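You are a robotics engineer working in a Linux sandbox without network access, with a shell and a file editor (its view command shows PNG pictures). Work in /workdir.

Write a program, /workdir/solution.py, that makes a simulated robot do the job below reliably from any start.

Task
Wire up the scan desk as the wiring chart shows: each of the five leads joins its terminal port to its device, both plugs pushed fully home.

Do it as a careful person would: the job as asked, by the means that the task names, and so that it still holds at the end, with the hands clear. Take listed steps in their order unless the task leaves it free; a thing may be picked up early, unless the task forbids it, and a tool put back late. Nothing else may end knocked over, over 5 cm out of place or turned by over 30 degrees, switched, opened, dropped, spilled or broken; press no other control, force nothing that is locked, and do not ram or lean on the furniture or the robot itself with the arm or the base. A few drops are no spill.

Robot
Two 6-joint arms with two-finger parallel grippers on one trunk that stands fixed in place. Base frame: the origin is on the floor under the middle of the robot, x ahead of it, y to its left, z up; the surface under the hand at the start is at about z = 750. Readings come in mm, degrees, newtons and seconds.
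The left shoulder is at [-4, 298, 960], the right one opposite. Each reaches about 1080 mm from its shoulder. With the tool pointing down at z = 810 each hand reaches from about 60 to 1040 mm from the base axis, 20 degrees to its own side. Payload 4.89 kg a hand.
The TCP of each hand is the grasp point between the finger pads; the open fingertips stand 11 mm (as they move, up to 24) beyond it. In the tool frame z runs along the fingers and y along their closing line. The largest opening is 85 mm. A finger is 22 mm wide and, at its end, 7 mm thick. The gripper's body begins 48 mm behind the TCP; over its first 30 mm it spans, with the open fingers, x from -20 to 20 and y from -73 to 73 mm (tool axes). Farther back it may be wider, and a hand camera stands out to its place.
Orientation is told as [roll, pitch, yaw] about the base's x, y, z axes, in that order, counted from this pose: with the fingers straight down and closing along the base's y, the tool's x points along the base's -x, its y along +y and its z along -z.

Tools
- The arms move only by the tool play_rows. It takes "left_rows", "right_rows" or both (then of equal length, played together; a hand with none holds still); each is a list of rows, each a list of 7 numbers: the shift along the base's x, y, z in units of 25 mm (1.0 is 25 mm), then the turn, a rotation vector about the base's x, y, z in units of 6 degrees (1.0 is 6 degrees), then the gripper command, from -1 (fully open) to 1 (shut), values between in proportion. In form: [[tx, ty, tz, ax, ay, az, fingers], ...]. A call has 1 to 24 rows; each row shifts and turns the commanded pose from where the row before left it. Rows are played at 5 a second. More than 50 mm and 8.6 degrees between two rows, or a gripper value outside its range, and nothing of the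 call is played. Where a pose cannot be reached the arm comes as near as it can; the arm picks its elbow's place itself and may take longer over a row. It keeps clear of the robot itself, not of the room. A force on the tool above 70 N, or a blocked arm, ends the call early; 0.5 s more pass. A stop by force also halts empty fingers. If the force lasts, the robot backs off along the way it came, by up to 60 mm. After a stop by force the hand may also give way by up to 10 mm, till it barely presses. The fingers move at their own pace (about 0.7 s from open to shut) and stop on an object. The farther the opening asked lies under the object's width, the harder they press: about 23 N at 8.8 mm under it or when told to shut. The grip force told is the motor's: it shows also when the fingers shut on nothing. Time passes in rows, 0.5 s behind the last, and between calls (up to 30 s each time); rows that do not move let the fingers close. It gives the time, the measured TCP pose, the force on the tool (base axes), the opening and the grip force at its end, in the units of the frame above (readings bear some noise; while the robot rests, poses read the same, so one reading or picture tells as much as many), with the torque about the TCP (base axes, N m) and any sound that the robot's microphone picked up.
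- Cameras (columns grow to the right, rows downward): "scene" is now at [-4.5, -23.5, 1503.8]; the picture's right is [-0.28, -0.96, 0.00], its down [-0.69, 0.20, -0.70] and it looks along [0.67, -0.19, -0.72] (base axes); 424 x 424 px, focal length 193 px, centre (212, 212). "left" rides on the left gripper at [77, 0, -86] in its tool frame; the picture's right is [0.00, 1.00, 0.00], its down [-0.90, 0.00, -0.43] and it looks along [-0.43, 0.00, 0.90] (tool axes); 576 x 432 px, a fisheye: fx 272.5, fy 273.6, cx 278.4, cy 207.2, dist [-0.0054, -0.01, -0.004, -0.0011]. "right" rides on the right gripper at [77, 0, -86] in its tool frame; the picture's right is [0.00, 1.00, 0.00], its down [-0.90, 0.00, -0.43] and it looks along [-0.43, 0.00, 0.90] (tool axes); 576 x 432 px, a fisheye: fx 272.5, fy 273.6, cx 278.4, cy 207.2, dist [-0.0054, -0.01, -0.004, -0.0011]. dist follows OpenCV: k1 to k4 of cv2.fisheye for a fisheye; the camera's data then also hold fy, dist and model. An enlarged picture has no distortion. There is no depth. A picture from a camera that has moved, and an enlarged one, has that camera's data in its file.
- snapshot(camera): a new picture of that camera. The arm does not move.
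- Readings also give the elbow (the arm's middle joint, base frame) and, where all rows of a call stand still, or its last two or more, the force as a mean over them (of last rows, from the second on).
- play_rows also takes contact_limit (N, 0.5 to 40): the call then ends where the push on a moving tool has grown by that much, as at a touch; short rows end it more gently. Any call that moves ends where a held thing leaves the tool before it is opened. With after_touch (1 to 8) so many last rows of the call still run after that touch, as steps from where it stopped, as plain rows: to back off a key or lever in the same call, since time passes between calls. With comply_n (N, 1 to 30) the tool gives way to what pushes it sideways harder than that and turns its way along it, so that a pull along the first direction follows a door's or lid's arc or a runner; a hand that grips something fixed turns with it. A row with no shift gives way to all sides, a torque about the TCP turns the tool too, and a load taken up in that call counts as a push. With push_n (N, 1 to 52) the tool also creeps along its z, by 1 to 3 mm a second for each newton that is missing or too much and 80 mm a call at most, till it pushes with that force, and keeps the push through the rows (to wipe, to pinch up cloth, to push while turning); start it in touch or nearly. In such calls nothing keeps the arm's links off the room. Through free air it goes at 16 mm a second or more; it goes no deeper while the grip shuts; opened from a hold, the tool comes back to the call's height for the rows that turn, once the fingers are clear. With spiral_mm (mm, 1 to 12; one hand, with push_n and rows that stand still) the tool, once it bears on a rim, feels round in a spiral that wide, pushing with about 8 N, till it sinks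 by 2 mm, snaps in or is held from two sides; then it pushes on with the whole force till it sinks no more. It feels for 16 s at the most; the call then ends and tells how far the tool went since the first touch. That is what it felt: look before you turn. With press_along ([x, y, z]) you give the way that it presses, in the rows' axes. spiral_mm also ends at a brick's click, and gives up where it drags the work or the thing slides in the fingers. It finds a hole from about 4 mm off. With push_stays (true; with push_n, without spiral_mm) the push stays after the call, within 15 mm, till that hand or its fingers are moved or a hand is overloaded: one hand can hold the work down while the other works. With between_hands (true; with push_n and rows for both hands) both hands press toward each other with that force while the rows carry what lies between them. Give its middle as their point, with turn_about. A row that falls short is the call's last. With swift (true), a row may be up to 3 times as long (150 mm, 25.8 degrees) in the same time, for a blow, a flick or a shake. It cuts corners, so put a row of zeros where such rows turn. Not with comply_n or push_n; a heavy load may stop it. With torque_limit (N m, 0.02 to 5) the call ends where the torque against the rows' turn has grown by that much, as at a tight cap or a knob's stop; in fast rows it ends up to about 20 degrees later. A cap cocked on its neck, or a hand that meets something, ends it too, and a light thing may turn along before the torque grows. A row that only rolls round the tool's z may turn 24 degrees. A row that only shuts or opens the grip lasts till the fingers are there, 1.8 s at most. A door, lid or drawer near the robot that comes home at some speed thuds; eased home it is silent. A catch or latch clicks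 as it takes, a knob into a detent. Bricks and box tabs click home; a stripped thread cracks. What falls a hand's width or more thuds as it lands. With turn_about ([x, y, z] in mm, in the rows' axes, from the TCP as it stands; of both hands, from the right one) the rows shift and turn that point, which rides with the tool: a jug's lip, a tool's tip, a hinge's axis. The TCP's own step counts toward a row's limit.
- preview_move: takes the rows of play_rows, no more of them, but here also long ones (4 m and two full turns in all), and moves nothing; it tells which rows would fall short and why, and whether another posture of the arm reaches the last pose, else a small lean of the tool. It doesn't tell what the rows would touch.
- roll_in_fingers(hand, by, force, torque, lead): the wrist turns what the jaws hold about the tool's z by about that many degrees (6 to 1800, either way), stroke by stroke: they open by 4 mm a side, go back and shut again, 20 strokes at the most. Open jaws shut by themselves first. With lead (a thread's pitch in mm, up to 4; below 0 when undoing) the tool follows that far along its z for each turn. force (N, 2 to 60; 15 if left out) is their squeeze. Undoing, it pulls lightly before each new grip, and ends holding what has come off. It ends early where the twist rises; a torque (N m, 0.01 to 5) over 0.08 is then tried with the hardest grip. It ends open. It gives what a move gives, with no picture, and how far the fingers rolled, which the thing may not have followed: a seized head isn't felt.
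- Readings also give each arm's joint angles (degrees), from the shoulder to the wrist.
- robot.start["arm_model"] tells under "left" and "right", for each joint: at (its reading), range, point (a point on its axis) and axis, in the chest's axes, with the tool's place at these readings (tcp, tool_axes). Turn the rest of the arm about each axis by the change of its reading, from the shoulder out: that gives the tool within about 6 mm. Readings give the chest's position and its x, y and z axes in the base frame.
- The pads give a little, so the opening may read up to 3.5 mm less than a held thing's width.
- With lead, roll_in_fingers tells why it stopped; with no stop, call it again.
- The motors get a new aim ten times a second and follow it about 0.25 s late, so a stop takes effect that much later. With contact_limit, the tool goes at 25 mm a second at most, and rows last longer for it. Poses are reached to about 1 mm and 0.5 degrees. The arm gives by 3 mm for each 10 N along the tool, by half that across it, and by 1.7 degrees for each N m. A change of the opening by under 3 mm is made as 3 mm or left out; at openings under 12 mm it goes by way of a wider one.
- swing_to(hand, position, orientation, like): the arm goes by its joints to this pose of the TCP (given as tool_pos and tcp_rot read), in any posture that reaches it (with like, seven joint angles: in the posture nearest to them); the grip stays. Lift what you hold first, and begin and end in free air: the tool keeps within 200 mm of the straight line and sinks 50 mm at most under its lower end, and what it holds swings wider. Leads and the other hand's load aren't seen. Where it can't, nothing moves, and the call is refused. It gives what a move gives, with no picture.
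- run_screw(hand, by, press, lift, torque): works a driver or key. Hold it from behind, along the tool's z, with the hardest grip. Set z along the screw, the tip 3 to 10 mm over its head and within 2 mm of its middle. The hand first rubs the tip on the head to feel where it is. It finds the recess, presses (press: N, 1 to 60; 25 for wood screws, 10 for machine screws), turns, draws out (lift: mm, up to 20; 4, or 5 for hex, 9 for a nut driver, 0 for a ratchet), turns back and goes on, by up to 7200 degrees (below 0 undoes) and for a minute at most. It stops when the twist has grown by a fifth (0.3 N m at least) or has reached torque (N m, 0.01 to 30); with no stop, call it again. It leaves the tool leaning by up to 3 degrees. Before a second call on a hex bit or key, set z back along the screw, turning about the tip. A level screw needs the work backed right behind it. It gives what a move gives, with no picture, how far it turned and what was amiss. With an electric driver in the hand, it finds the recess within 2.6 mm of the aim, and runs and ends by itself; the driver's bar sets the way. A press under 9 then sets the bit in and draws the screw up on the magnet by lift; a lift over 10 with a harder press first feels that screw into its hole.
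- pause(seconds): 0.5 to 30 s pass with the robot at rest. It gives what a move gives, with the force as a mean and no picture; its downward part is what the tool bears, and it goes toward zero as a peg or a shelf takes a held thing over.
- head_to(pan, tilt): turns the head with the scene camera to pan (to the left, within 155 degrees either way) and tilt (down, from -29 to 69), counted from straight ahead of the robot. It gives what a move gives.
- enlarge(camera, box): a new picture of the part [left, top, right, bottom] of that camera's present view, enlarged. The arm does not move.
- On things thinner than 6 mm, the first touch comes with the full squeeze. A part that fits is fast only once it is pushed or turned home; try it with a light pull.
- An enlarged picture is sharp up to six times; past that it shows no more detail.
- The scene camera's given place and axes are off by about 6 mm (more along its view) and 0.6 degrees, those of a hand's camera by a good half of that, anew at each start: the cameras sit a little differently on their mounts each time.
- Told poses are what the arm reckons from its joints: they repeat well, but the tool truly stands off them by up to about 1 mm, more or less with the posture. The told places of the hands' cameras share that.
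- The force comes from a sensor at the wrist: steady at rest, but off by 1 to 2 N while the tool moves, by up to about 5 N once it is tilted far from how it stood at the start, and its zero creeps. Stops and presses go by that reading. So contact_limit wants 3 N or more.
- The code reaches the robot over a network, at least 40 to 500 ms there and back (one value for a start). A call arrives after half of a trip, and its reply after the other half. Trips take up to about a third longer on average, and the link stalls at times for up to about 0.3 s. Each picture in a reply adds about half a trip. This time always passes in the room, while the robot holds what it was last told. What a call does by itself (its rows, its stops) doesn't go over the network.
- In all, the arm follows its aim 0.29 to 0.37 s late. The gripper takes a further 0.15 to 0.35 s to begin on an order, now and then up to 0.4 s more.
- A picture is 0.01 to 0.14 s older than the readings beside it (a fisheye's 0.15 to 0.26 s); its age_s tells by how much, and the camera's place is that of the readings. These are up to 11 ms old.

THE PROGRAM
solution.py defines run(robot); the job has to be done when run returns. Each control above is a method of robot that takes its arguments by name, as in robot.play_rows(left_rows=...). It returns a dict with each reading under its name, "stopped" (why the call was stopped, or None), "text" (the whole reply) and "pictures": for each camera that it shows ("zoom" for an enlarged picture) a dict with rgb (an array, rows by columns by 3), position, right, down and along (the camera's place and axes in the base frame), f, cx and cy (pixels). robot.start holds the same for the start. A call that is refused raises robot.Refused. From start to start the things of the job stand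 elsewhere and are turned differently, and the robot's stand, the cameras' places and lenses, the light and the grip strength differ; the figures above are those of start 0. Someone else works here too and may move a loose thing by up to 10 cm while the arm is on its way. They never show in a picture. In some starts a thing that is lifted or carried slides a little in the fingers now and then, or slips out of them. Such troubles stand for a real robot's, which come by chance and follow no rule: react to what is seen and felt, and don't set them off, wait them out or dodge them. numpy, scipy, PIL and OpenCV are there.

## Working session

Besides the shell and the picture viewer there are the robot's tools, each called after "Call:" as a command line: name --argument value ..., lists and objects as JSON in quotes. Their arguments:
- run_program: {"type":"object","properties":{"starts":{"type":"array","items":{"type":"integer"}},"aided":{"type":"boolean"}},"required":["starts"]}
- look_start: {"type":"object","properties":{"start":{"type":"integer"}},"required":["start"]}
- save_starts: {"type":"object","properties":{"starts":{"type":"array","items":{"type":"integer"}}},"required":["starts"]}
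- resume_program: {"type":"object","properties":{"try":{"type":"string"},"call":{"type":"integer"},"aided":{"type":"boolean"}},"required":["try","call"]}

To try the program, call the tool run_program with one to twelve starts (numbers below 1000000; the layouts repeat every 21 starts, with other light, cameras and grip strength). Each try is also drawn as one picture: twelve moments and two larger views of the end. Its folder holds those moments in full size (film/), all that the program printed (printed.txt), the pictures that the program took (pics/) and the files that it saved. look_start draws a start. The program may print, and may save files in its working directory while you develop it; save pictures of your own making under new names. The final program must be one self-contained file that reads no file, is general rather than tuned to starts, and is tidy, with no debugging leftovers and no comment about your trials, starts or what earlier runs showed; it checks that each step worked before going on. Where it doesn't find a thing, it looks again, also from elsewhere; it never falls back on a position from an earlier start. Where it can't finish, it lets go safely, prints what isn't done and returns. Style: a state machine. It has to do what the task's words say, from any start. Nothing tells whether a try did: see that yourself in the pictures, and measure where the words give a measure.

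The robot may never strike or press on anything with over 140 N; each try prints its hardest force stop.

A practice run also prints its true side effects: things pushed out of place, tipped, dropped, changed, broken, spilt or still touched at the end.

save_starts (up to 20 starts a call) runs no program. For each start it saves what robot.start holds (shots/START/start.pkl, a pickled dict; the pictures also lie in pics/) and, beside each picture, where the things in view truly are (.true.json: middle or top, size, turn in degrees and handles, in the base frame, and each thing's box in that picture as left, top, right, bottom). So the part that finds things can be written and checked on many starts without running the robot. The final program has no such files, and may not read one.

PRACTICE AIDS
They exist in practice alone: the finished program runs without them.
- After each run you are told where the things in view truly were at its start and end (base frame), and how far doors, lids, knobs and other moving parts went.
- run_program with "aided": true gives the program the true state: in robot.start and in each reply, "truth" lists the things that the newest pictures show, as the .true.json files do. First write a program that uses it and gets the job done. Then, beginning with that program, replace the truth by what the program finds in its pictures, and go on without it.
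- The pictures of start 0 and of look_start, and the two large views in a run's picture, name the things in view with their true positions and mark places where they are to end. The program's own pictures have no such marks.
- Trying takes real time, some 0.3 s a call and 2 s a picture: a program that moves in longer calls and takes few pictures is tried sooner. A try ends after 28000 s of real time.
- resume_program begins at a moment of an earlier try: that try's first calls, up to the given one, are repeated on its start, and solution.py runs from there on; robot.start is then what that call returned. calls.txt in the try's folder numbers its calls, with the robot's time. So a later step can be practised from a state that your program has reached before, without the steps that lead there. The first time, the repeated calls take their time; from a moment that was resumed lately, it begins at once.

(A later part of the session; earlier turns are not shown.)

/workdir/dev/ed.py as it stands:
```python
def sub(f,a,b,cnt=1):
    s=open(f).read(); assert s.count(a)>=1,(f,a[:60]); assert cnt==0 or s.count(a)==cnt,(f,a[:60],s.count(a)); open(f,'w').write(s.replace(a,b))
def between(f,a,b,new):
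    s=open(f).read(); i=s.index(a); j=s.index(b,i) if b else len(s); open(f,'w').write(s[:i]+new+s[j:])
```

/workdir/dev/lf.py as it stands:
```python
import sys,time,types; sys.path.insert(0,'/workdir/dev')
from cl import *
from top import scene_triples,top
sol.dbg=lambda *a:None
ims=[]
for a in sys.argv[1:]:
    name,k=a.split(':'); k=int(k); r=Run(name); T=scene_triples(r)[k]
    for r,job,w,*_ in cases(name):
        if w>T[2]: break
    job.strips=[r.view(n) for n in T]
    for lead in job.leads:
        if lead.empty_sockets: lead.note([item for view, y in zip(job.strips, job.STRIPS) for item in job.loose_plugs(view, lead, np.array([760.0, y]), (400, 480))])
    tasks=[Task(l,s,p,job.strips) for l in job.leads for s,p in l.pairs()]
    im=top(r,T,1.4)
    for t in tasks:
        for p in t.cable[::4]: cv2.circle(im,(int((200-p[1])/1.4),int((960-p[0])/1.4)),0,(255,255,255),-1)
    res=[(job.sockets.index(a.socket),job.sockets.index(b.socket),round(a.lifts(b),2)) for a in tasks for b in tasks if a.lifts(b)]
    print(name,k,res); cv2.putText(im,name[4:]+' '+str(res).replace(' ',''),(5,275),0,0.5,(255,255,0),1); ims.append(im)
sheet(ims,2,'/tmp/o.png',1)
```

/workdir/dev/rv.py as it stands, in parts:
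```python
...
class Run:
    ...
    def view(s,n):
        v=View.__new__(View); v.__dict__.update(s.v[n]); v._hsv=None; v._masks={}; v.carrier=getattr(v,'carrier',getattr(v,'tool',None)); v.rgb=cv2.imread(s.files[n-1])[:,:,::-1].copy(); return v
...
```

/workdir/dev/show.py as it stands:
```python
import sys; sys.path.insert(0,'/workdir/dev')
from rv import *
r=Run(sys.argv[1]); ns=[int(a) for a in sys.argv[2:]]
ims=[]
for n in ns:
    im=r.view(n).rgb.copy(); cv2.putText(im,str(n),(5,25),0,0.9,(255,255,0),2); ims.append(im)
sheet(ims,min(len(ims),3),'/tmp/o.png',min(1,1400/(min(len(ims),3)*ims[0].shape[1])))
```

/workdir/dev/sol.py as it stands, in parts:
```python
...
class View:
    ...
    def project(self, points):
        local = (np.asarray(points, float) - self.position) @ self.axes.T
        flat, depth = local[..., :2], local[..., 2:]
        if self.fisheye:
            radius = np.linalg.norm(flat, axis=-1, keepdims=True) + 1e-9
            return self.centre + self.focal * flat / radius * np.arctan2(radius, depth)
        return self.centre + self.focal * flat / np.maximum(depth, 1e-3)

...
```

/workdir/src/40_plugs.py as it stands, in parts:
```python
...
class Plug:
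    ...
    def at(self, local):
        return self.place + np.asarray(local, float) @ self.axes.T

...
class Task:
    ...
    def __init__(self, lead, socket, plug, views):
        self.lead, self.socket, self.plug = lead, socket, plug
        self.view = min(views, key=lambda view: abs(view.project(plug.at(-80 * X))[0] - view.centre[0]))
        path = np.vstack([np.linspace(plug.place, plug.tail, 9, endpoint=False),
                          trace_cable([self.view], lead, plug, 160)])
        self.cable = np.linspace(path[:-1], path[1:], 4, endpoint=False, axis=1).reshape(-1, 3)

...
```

View /tmp/o.png

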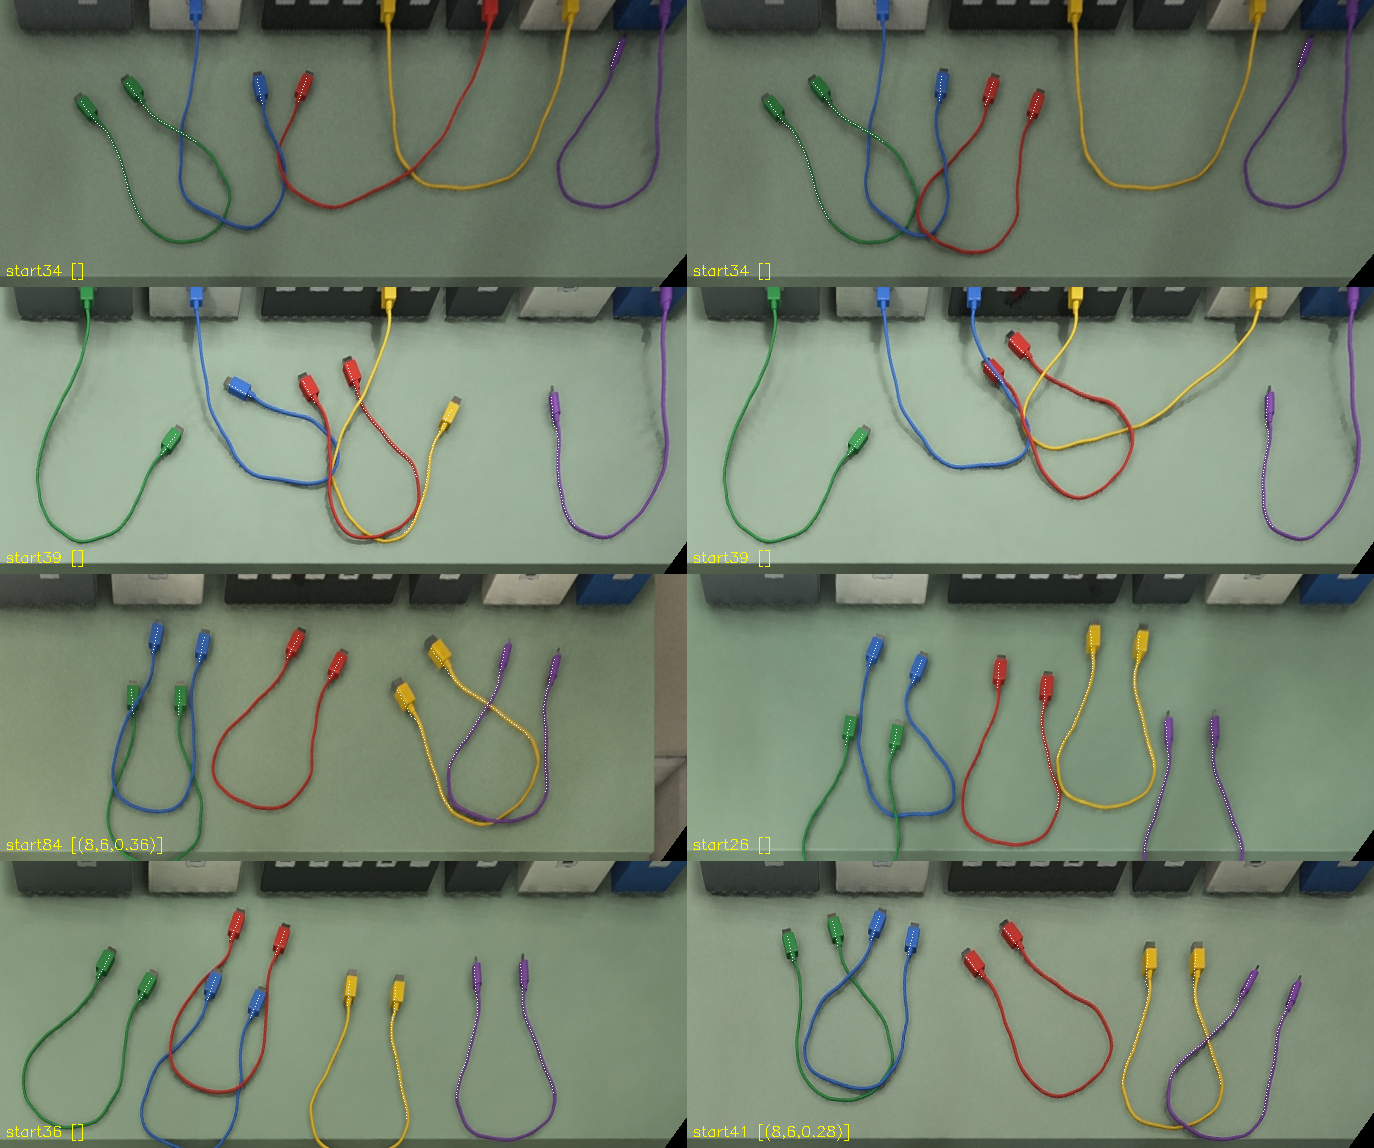

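```bash
cd /workdir && python - <<'E'
import sys; sys.path.insert(0,'dev')
from ed import *
sub('src/40_plugs.py',"abs(view.project(plug.at(-80 * X))[0] - view.centre[0]))","abs(view.project(plug.at(-80 * X))[0] - view.size[0] / 2))")
E
python dev/build.py lib; python dev/lf.py 017_start34:7 017_start34:3 017_start39:3 017_start39:5 017_start84:0 017_start26:0 017_start36:0 017_start31:4
```

```text
017_start34 7 [(4, 2, 0.35)]
017_start34 3 [(4, 2, 0.21), (8, 6, 0.47)]
017_start39 3 [(2, 4, 0.24)]
017_start39 5 []
017_start84 0 [(0, 1, 0.5), (3, 2, 0.11), (8, 6, 0.36)]
017_start26 0 []
017_start36 0 []
017_start31 4 [(6, 8, 0.41)]
```

View /tmp/o.png

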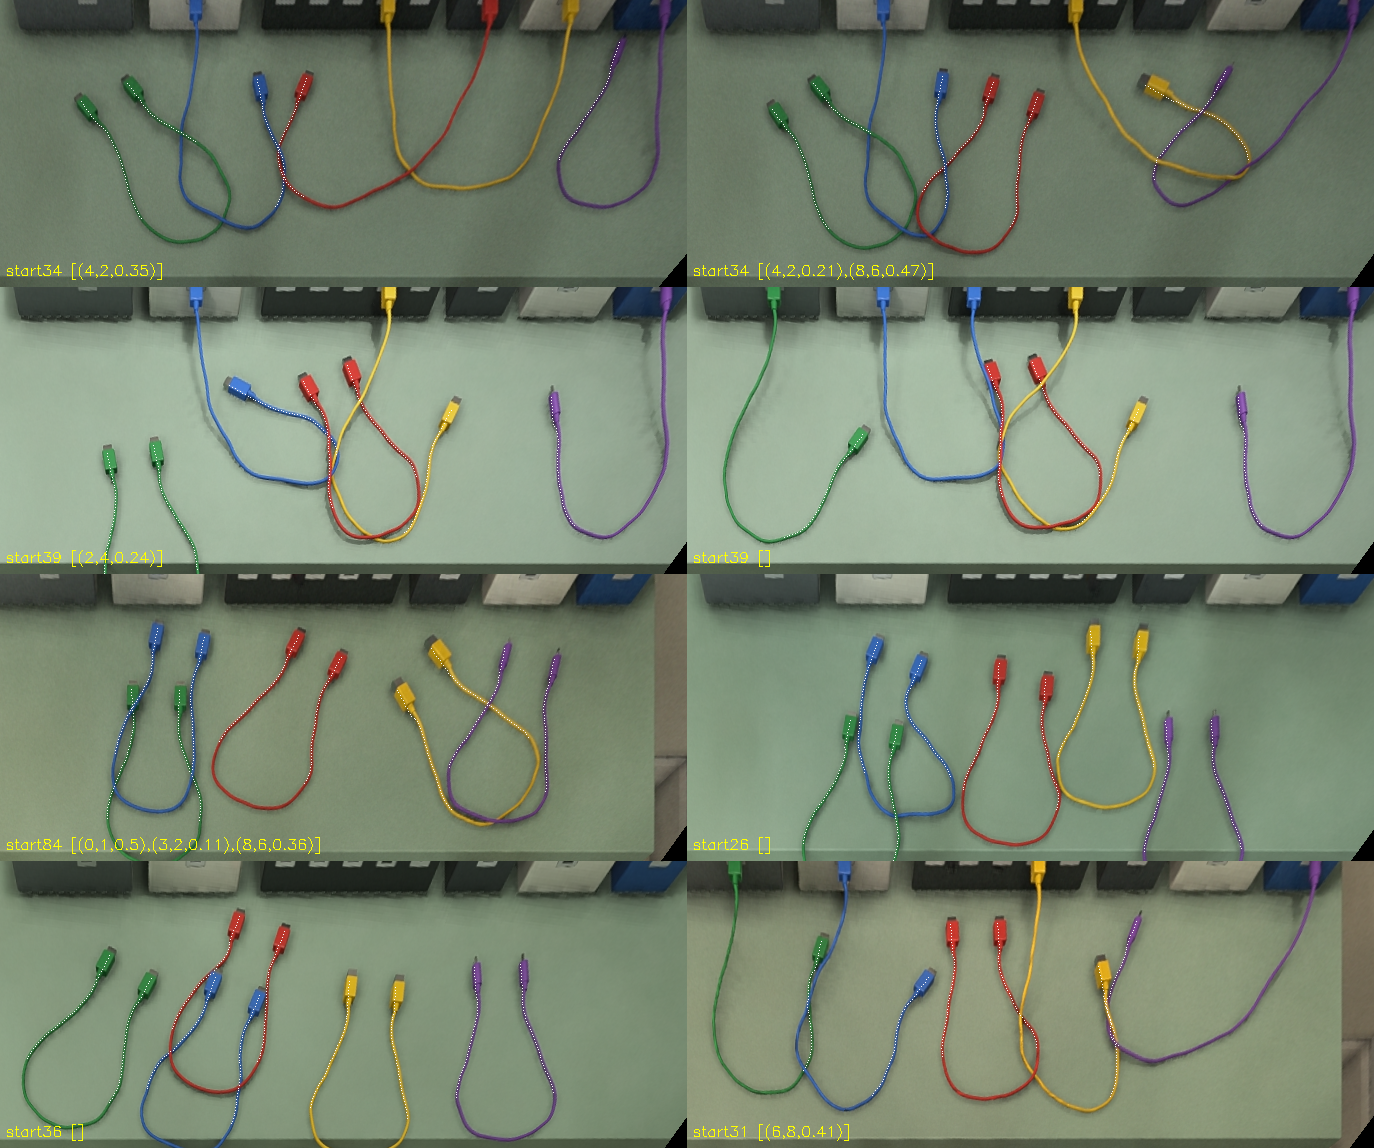

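```bash
cd /workdir && grep -n "v124\|wide 124" runs/017_start31/log.txt | head; awk '/wide 124/{f=1} f' runs/017_start31/log.txt | cut -c1-260 | head -50; ls runs/017_start31; tail -30 runs/017_start31/calls.txt | cut -c1-200
```

```text
757:   wide 124 ['(774.9 -520.4 756.5 | 0.0 0.0 116.0)']
   wide 124 ['(774.9 -520.4 756.5 | 0.0 0.0 116.0)']
    . 822.90 r 7 p [836.7 -550.3 876.1] e [-0.4 0.4 0.4] F [1.3 0.0 -1.0] w 50.00 
   fit 125 (775.6 -519.8 757.5 | -8.3 2.4 114.8) 0.79
   cover [] [63, 37] [True, True]
    . 825.50 r 5 p [815.4 -579.4 988.4] e [-0.1 -0.2 -0.1] F [0.5 0.5 -0.7] w 50.00 
   cover [] [42, 16] [True, True]
== shift_plug 8
   spot 28.56 (822.8 -557.2 756.5 | 0.0 0.0 34.8)
   holds 102 lean [0.0 0.0] take -22.00 cost 3.80 8.50
    . 829.70 r 7 p [784.3 -540.2 838.6] e [-0.5 -0.5 0.0] F [0.3 0.6 -0.8] w 50.00 
   hover 127 16.86
    . 831.90 r 4 p [784.9 -539.0 834.5] e [0.1 0.7 -0.1] F [0.1 -0.1 -0.6] w 24.10 
    . 834.80 r 10 p [785.5 -540.1 785.0] e [0.7 -0.4 0.4] F [0.7 0.6 -0.6] w 24.10 
    . 836.50 r 4 p [785.4 -540.9 778.4] e [0.6 -1.2 -0.2] F [-0.1 0.5 -0.3] w 24.10 
    . 838.20 r 2 p [785.3 -541.0 778.4] e [0.5 -1.3 -0.2] F [0.1 0.5 -0.5] w 15.20 
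    . 842.80 r 18 p [805.0 -570.6 790.8] e [0.2 -0.9 0.2] F [0.4 0.6 0.1] w 15.20 
    . 844.50 r 4 p [804.6 -570.4 781.3] e [-0.4 0.2 2.2] F [-0.8 0.8 2.9] w 15.20 
    . 846.70 r 2 p [804.6 -570.5 780.8] e [-0.4 0.1 1.7] F [0.5 0.9 -0.7] w 24.10 
    . 848.20 r 3 p [805.7 -570.7 824.1] e [0.5 -0.2 0.0] F [0.6 0.3 -1.3] w 24.10 
== inspect 8
    . 851.00 r 24 p [809.5 -585.0 890.1] e [-11.1 28.9 -87.9] F [0.8 0.7 -0.6] w 50.00  right hand out of reach, approached as far as the arm can: row 9 (row 9: joint 6 at its end (1 is at the shoulder); short by 5.0 mm and 7.0 degrees)
    . 852.30 r 2 p [809.6 -585.1 890.0] e [-11.0 28.8 -88.0] F [1.0 0.8 -0.6] w 50.00 
!! the right arm fell 93 mm short of its aim
== recover 8
    . 853.90 r 3 p [814.6 -590.4 934.2] e [-0.8 -0.5 -0.2] F [0.3 0.6 -1.5] w 50.00 
== overview 8
    . 857.20 r 21 p [812.2 -591.7 935.1] e [362.2 158.3 -164.9] F [0.7 0.8 -1.0] w 50.00  right hand out of reach, approached as far as the arm can: row 1 (row 1: joint 6 at its end (1 is at the shoulder); short by 17.0 mm and 7.0 degrees)
!! the right arm fell 428 mm short of its aim
== recover 8
    . 858.70 r 3 p [818.5 -596.7 979.3] e [0.6 -0.1 -0.2] F [0.0 0.2 -1.3] w 50.00 
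== overview 8
    . 861.80 r 21 p [815.3 -598.5 980.6] e [365.3 151.5 -119.4] F [0.8 0.6 -0.9] w 50.00  right hand out of reach, approached as far as the arm can: row 1 (row 1: joint 6 at its end (1 is at the shoulder); short by 17.0 mm and 7.0 degrees)
!! the right arm fell 413 mm short of its aim
== recover 8
    . 863.30 r 3 p [821.4 -604.6 1024.6] e [0.4 -0.8 -0.3] F [0.4 0.6 -1.4] w 50.00 
== overview 8
    . 866.40 r 21 p [818.6 -605.7 1025.1] e [368.6 144.3 -74.9] F [0.5 0.6 -1.7] w 50.00  right hand out of reach, approached as far as the arm can: row 1 (row 1: joint 6 at its end (1 is at the shoulder); short by 16.0 mm and 7.0 degrees)
!! the right arm fell 403 mm short of its aim
== recover 8
    . 867.90 r 3 p [823.8 -611.1 1068.8] e [-0.4 -0.0 -0.6] F [0.5 1.0 -1.1] w 50.00 
== overview 8
    . 871.20 r 20 p [821.3 -613.6 1070.4] e [371.3 136.4 -29.6] F [1.0 0.6 -0.8] w 50.00  right hand out of reach, approached as far as the arm can: row 1 (row 1: joint 6 at its end (1 is at the shoulder); short by 17.0 mm and 8.0 degrees)
!! the right arm fell 397 mm short of its aim
== recover 8
    . 872.70 r 3 p [824.4 -616.4 1101.4] e [-2.4 2.6 -13.3] F [0.9 0.3 -0.7] w 50.00  right hand out of reach, approached as far as the arm can: row 3 (row 3: joint 3, 6 at its end (1 is at the shoulder); short by 13.0 mm and 0.0 degrees)
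== overview 8
    . 875.80 r 20 p [821.2 -618.0 1101.4] e [371.2 132.0 1.4] F [1.7 0.9 -0.7] w 50.00  right hand out of reach, approached as far as the arm can: row 1 (row 1: joint 6 at its end (1 is at the shoulder); short by 17.0 mm and 8.0 degrees)
!! the right arm fell 394 mm short of its aim
== recover 8
    . 877.00 r 3 p [821.4 -619.4 1108.8] e [-5.1 4.3 -36.9] F [1.4 1.3 -0.9] w 50.00  right hand out of reach, approached as far as the arm can: row 1 (row 1: joint 3, 6 at its end (1 is at the shoulder); short by 8.0 mm and 0.0 degrees)
calls.txt
film
film.png
log.txt
pics
printed.txt
solution.py
views.pkl
473 836.5 s play_rows
474 838.2 s play_rows
475 842.8 s play_rows
476 844.5 s play_rows
477 846.7 s play_rows
478 848.2 s play_rows
479 851.0 s play_rows
480 852.3 s play_rows
481 853.9 s play_rows
482 855.6 s head_to
483 855.9 s snapshot
484 857.2 s play_rows
485 858.7 s play_rows
486 860.2 s head_to
487 860.5 s snapshot
488 861.8 s play_rows
489 863.3 s play_rows
490 864.8 s head_to
491 865.1 s snapshot
492 866.4 s play_rows
493 867.9 s play_rows
494 869.6 s head_to
495 869.9 s snapshot
496 871.2 s play_rows
497 872.7 s play_rows
498 874.2 s head_to
499 874.5 s snapshot
500 875.8 s play_rows
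501 877.0 s play_rows
502 879.1 s play_rows
```

```bash
cd /workdir && python dev/show.py 017_start34 86 90 94 113 117 121; grep "spot\|   fit" runs/017_start34/log.txt | sed -n '7,30p'
```

```text
   fit 63 (839.6 -441.2 756.5 | -0.0 0.0 64.0) 0.91
   fit 71 (822.7 -290.4 755.0 | -0.0 0.0 -19.3) 0.90
   fit 79 (847.9 -228.7 755.0 | -0.0 0.0 -23.3) 0.90
   fit 87 (899.4 -305.0 756.1 | -0.8 23.3 -33.1) 0.85
   spot -8.26 (779.6 -232.3 755.0 | 0.0 0.0 -50.3)
   fit 91 (805.1 -205.9 755.0 | 0.0 0.0 14.9) 0.90
   spot 31.99 (815.3 -177.4 755.0 | 0.0 0.0 0.0)
   fit 95 (816.6 -203.4 755.0 | 0.0 0.0 5.1) 0.90
   spot 32.48 (826.6 -173.6 755.0 | 0.0 0.0 0.0)
   fit 102 (896.2 -665.9 755.5 | -0.0 0.0 -19.8) 0.89
   spot 30.69 (825.6 -637.4 755.5 | 0.0 0.0 -25.0)
   fit 106 (826.7 -636.8 755.5 | -0.0 -0.0 -25.1) 0.89
   fit 114 (817.0 -221.2 755.0 | -0.0 0.0 -2.9) 0.89
   spot 32.26 (817.0 -181.1 755.0 | 0.0 0.0 0.0)
   fit 118 (818.4 -201.6 755.0 | 0.0 0.0 4.1) 0.90
   spot 32.53 (828.4 -171.8 755.0 | 0.0 0.0 0.0)
   fit 122 (826.9 -198.3 755.0 | 0.0 0.0 0.4) 0.90
   spot 32.38 (826.9 -158.3 755.0 | 0.0 0.0 0.0)
   fit 126 (836.6 -194.5 755.0 | 0.0 0.0 2.8) 0.90
   fit 134 (846.5 26.8 755.0 | -0.0 0.0 29.5) 0.90
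   fit 142 (815.5 89.1 755.0 | 0.0 0.0 50.0) 0.90
```

View /tmp/o.png

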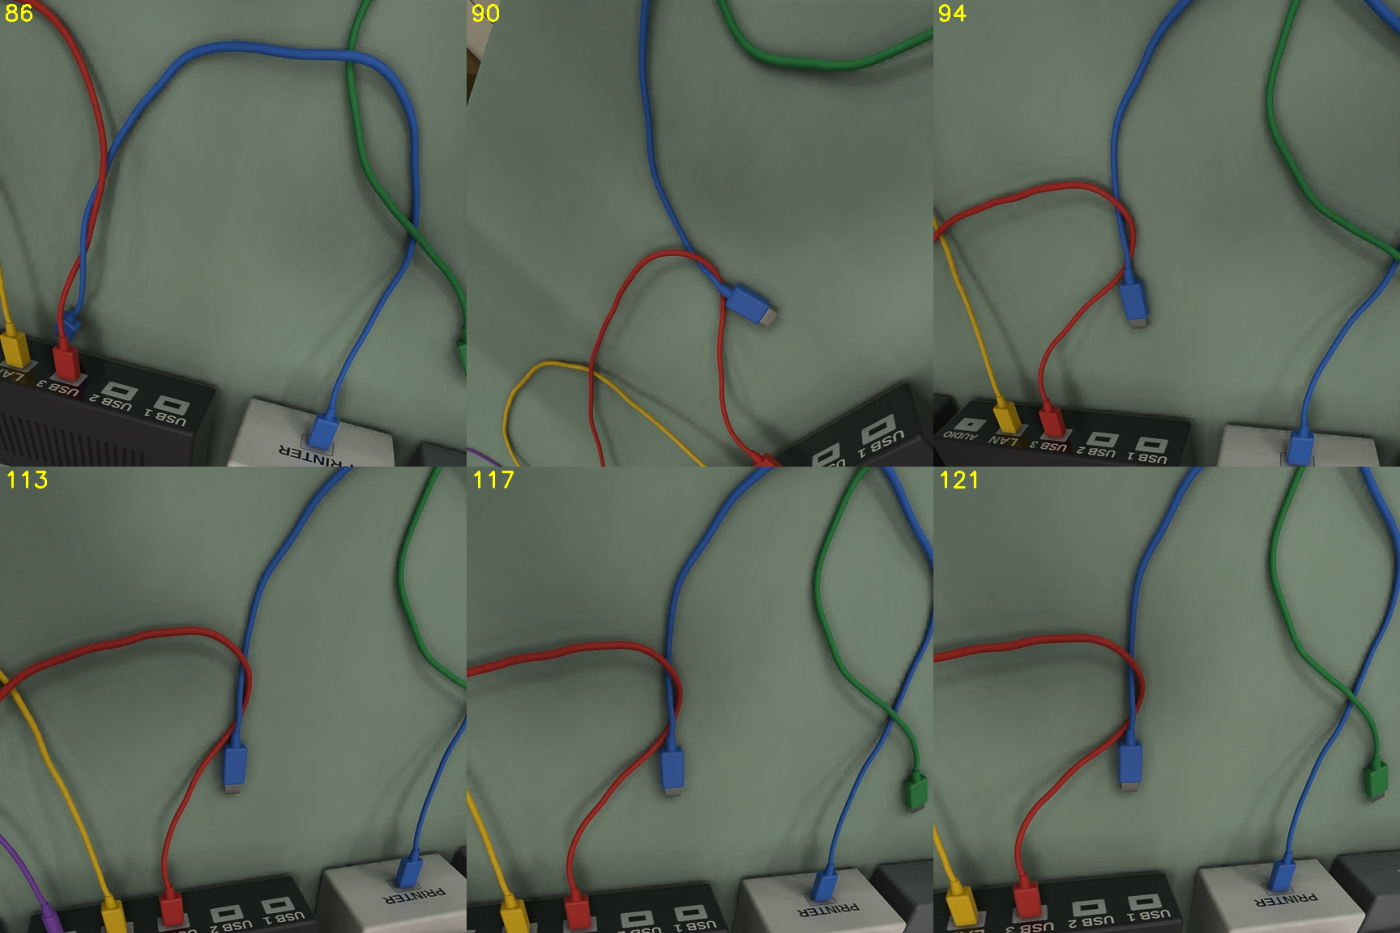

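```bash
cd /workdir && awk '/wide 97/{f=1} f' runs/017_start39/log.txt | cut -c1-250 | head -32; python dev/show.py 017_start39 86 93 97 99 100 101
```

```text
   wide 97 ['(907.6 -296.6 755.0 | 0.0 0.0 -52.0)']
    . 629.10 r 8 p [871.1 -230.9 876.6] e [-0.1 0.7 -0.5] F [2.4 1.8 1.7] w 50.40 
   fit 98 (905.7 -294.7 754.6 | 3.2 17.6 -44.1) 0.89
   cover [] [1, 1] [False, False]
    . 633.10 r 8 p [851.9 -221.5 1007.8] e [0.3 -0.9 0.0] F [0.1 0.8 0.9] w 50.40 
   cover [] [0, 0] [False, False]
== shift_plug 4
   spot -10.72 (820.4 -255.4 755.0 | 0.0 0.0 -10.0)
   holds 48 lean [-20.5 11.7] take -57.68 cost 10.63 0.00
    . 641.20 r 7 p [840.2 -252.5 840.5] e [-0.1 0.6 0.3] F [0.6 0.6 0.5] w 50.40 
   hover 100 4.18
    . 643.50 r 4 p [842.5 -253.2 836.5] e [0.6 0.2 -0.1] F [1.4 0.8 0.4] w 14.30 
    . 646.60 r 10 p [861.4 -259.2 791.1] e [0.3 -1.2 0.5] F [1.3 0.8 0.9] w 14.30 
    . 648.80 r 6 p [864.9 -259.5 781.9] e [0.4 -0.6 -0.5] F [1.1 0.8 0.6] w 14.30 
    . 649.90 r 1 p [864.2 -259.0 784.4] e [0.5 -0.3 0.2] F [1.0 0.5 -0.1] w 14.30 
    . 651.90 r 2 p [864.1 -259.0 784.2] e [-0.1 0.0 -0.2] F [0.9 0.5 0.1] w 2.90 
    . 657.30 r 22 p [774.7 -254.2 794.9] e [10.2 -0.8 -1.5] F [2.1 0.7 0.3] w 2.90 stopped in row 22 (right hand): the force on the tool changed by as much as was asked; the commanded pose now 
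    . 659.00 r 4 p [774.9 -254.3 784.4] e [0.2 -0.1 1.3] F [4.8 1.3 1.4] w 2.90 
    . 661.70 r 2 p [775.9 -254.1 785.0] e [1.2 0.1 1.9] F [0.8 -0.1 0.6] w 15.60 
    . 663.30 r 3 p [756.7 -260.4 824.5] e [-0.8 -0.6 0.2] F [0.7 0.3 -0.2] w 15.60  heard: pop
== inspect 4
    . 665.70 r 7 p [774.1 -304.6 976.5] e [-0.4 -0.1 -0.1] F [0.0 0.9 -0.1] w 49.50 
   3 0.94 (891.5 -229.0 755.0 | 0.0 0.0 4.0)
   wide 101 ['(891.5 -229.0 755.0 | 0.0 0.0 4.0)']
    . 668.80 r 7 p [881.2 -194.0 874.3] e [0.6 0.6 0.1] F [0.4 0.6 1.6] w 49.50 
   fit 102 (889.2 -228.9 755.0 | 0.0 0.0 6.8) 0.89
   cover [] [0, 0] [True, True]
   cover [] [0, 0] [True, True]
== take 4
    . 671.70 r 6 p [847.0 -234.3 833.8] e [0.2 -0.3 -0.1] F [0.9 0.3 0.6] w 49.50 
   hover 103 (889.3 -229.1 755.0 | 0.0 0.0 6.5) 0.91
    . 674.10 r 4 p [848.3 -233.7 829.9] e [0.1 0.2 -0.2] F [0.8 0.0 0.0] w 28.80 
```

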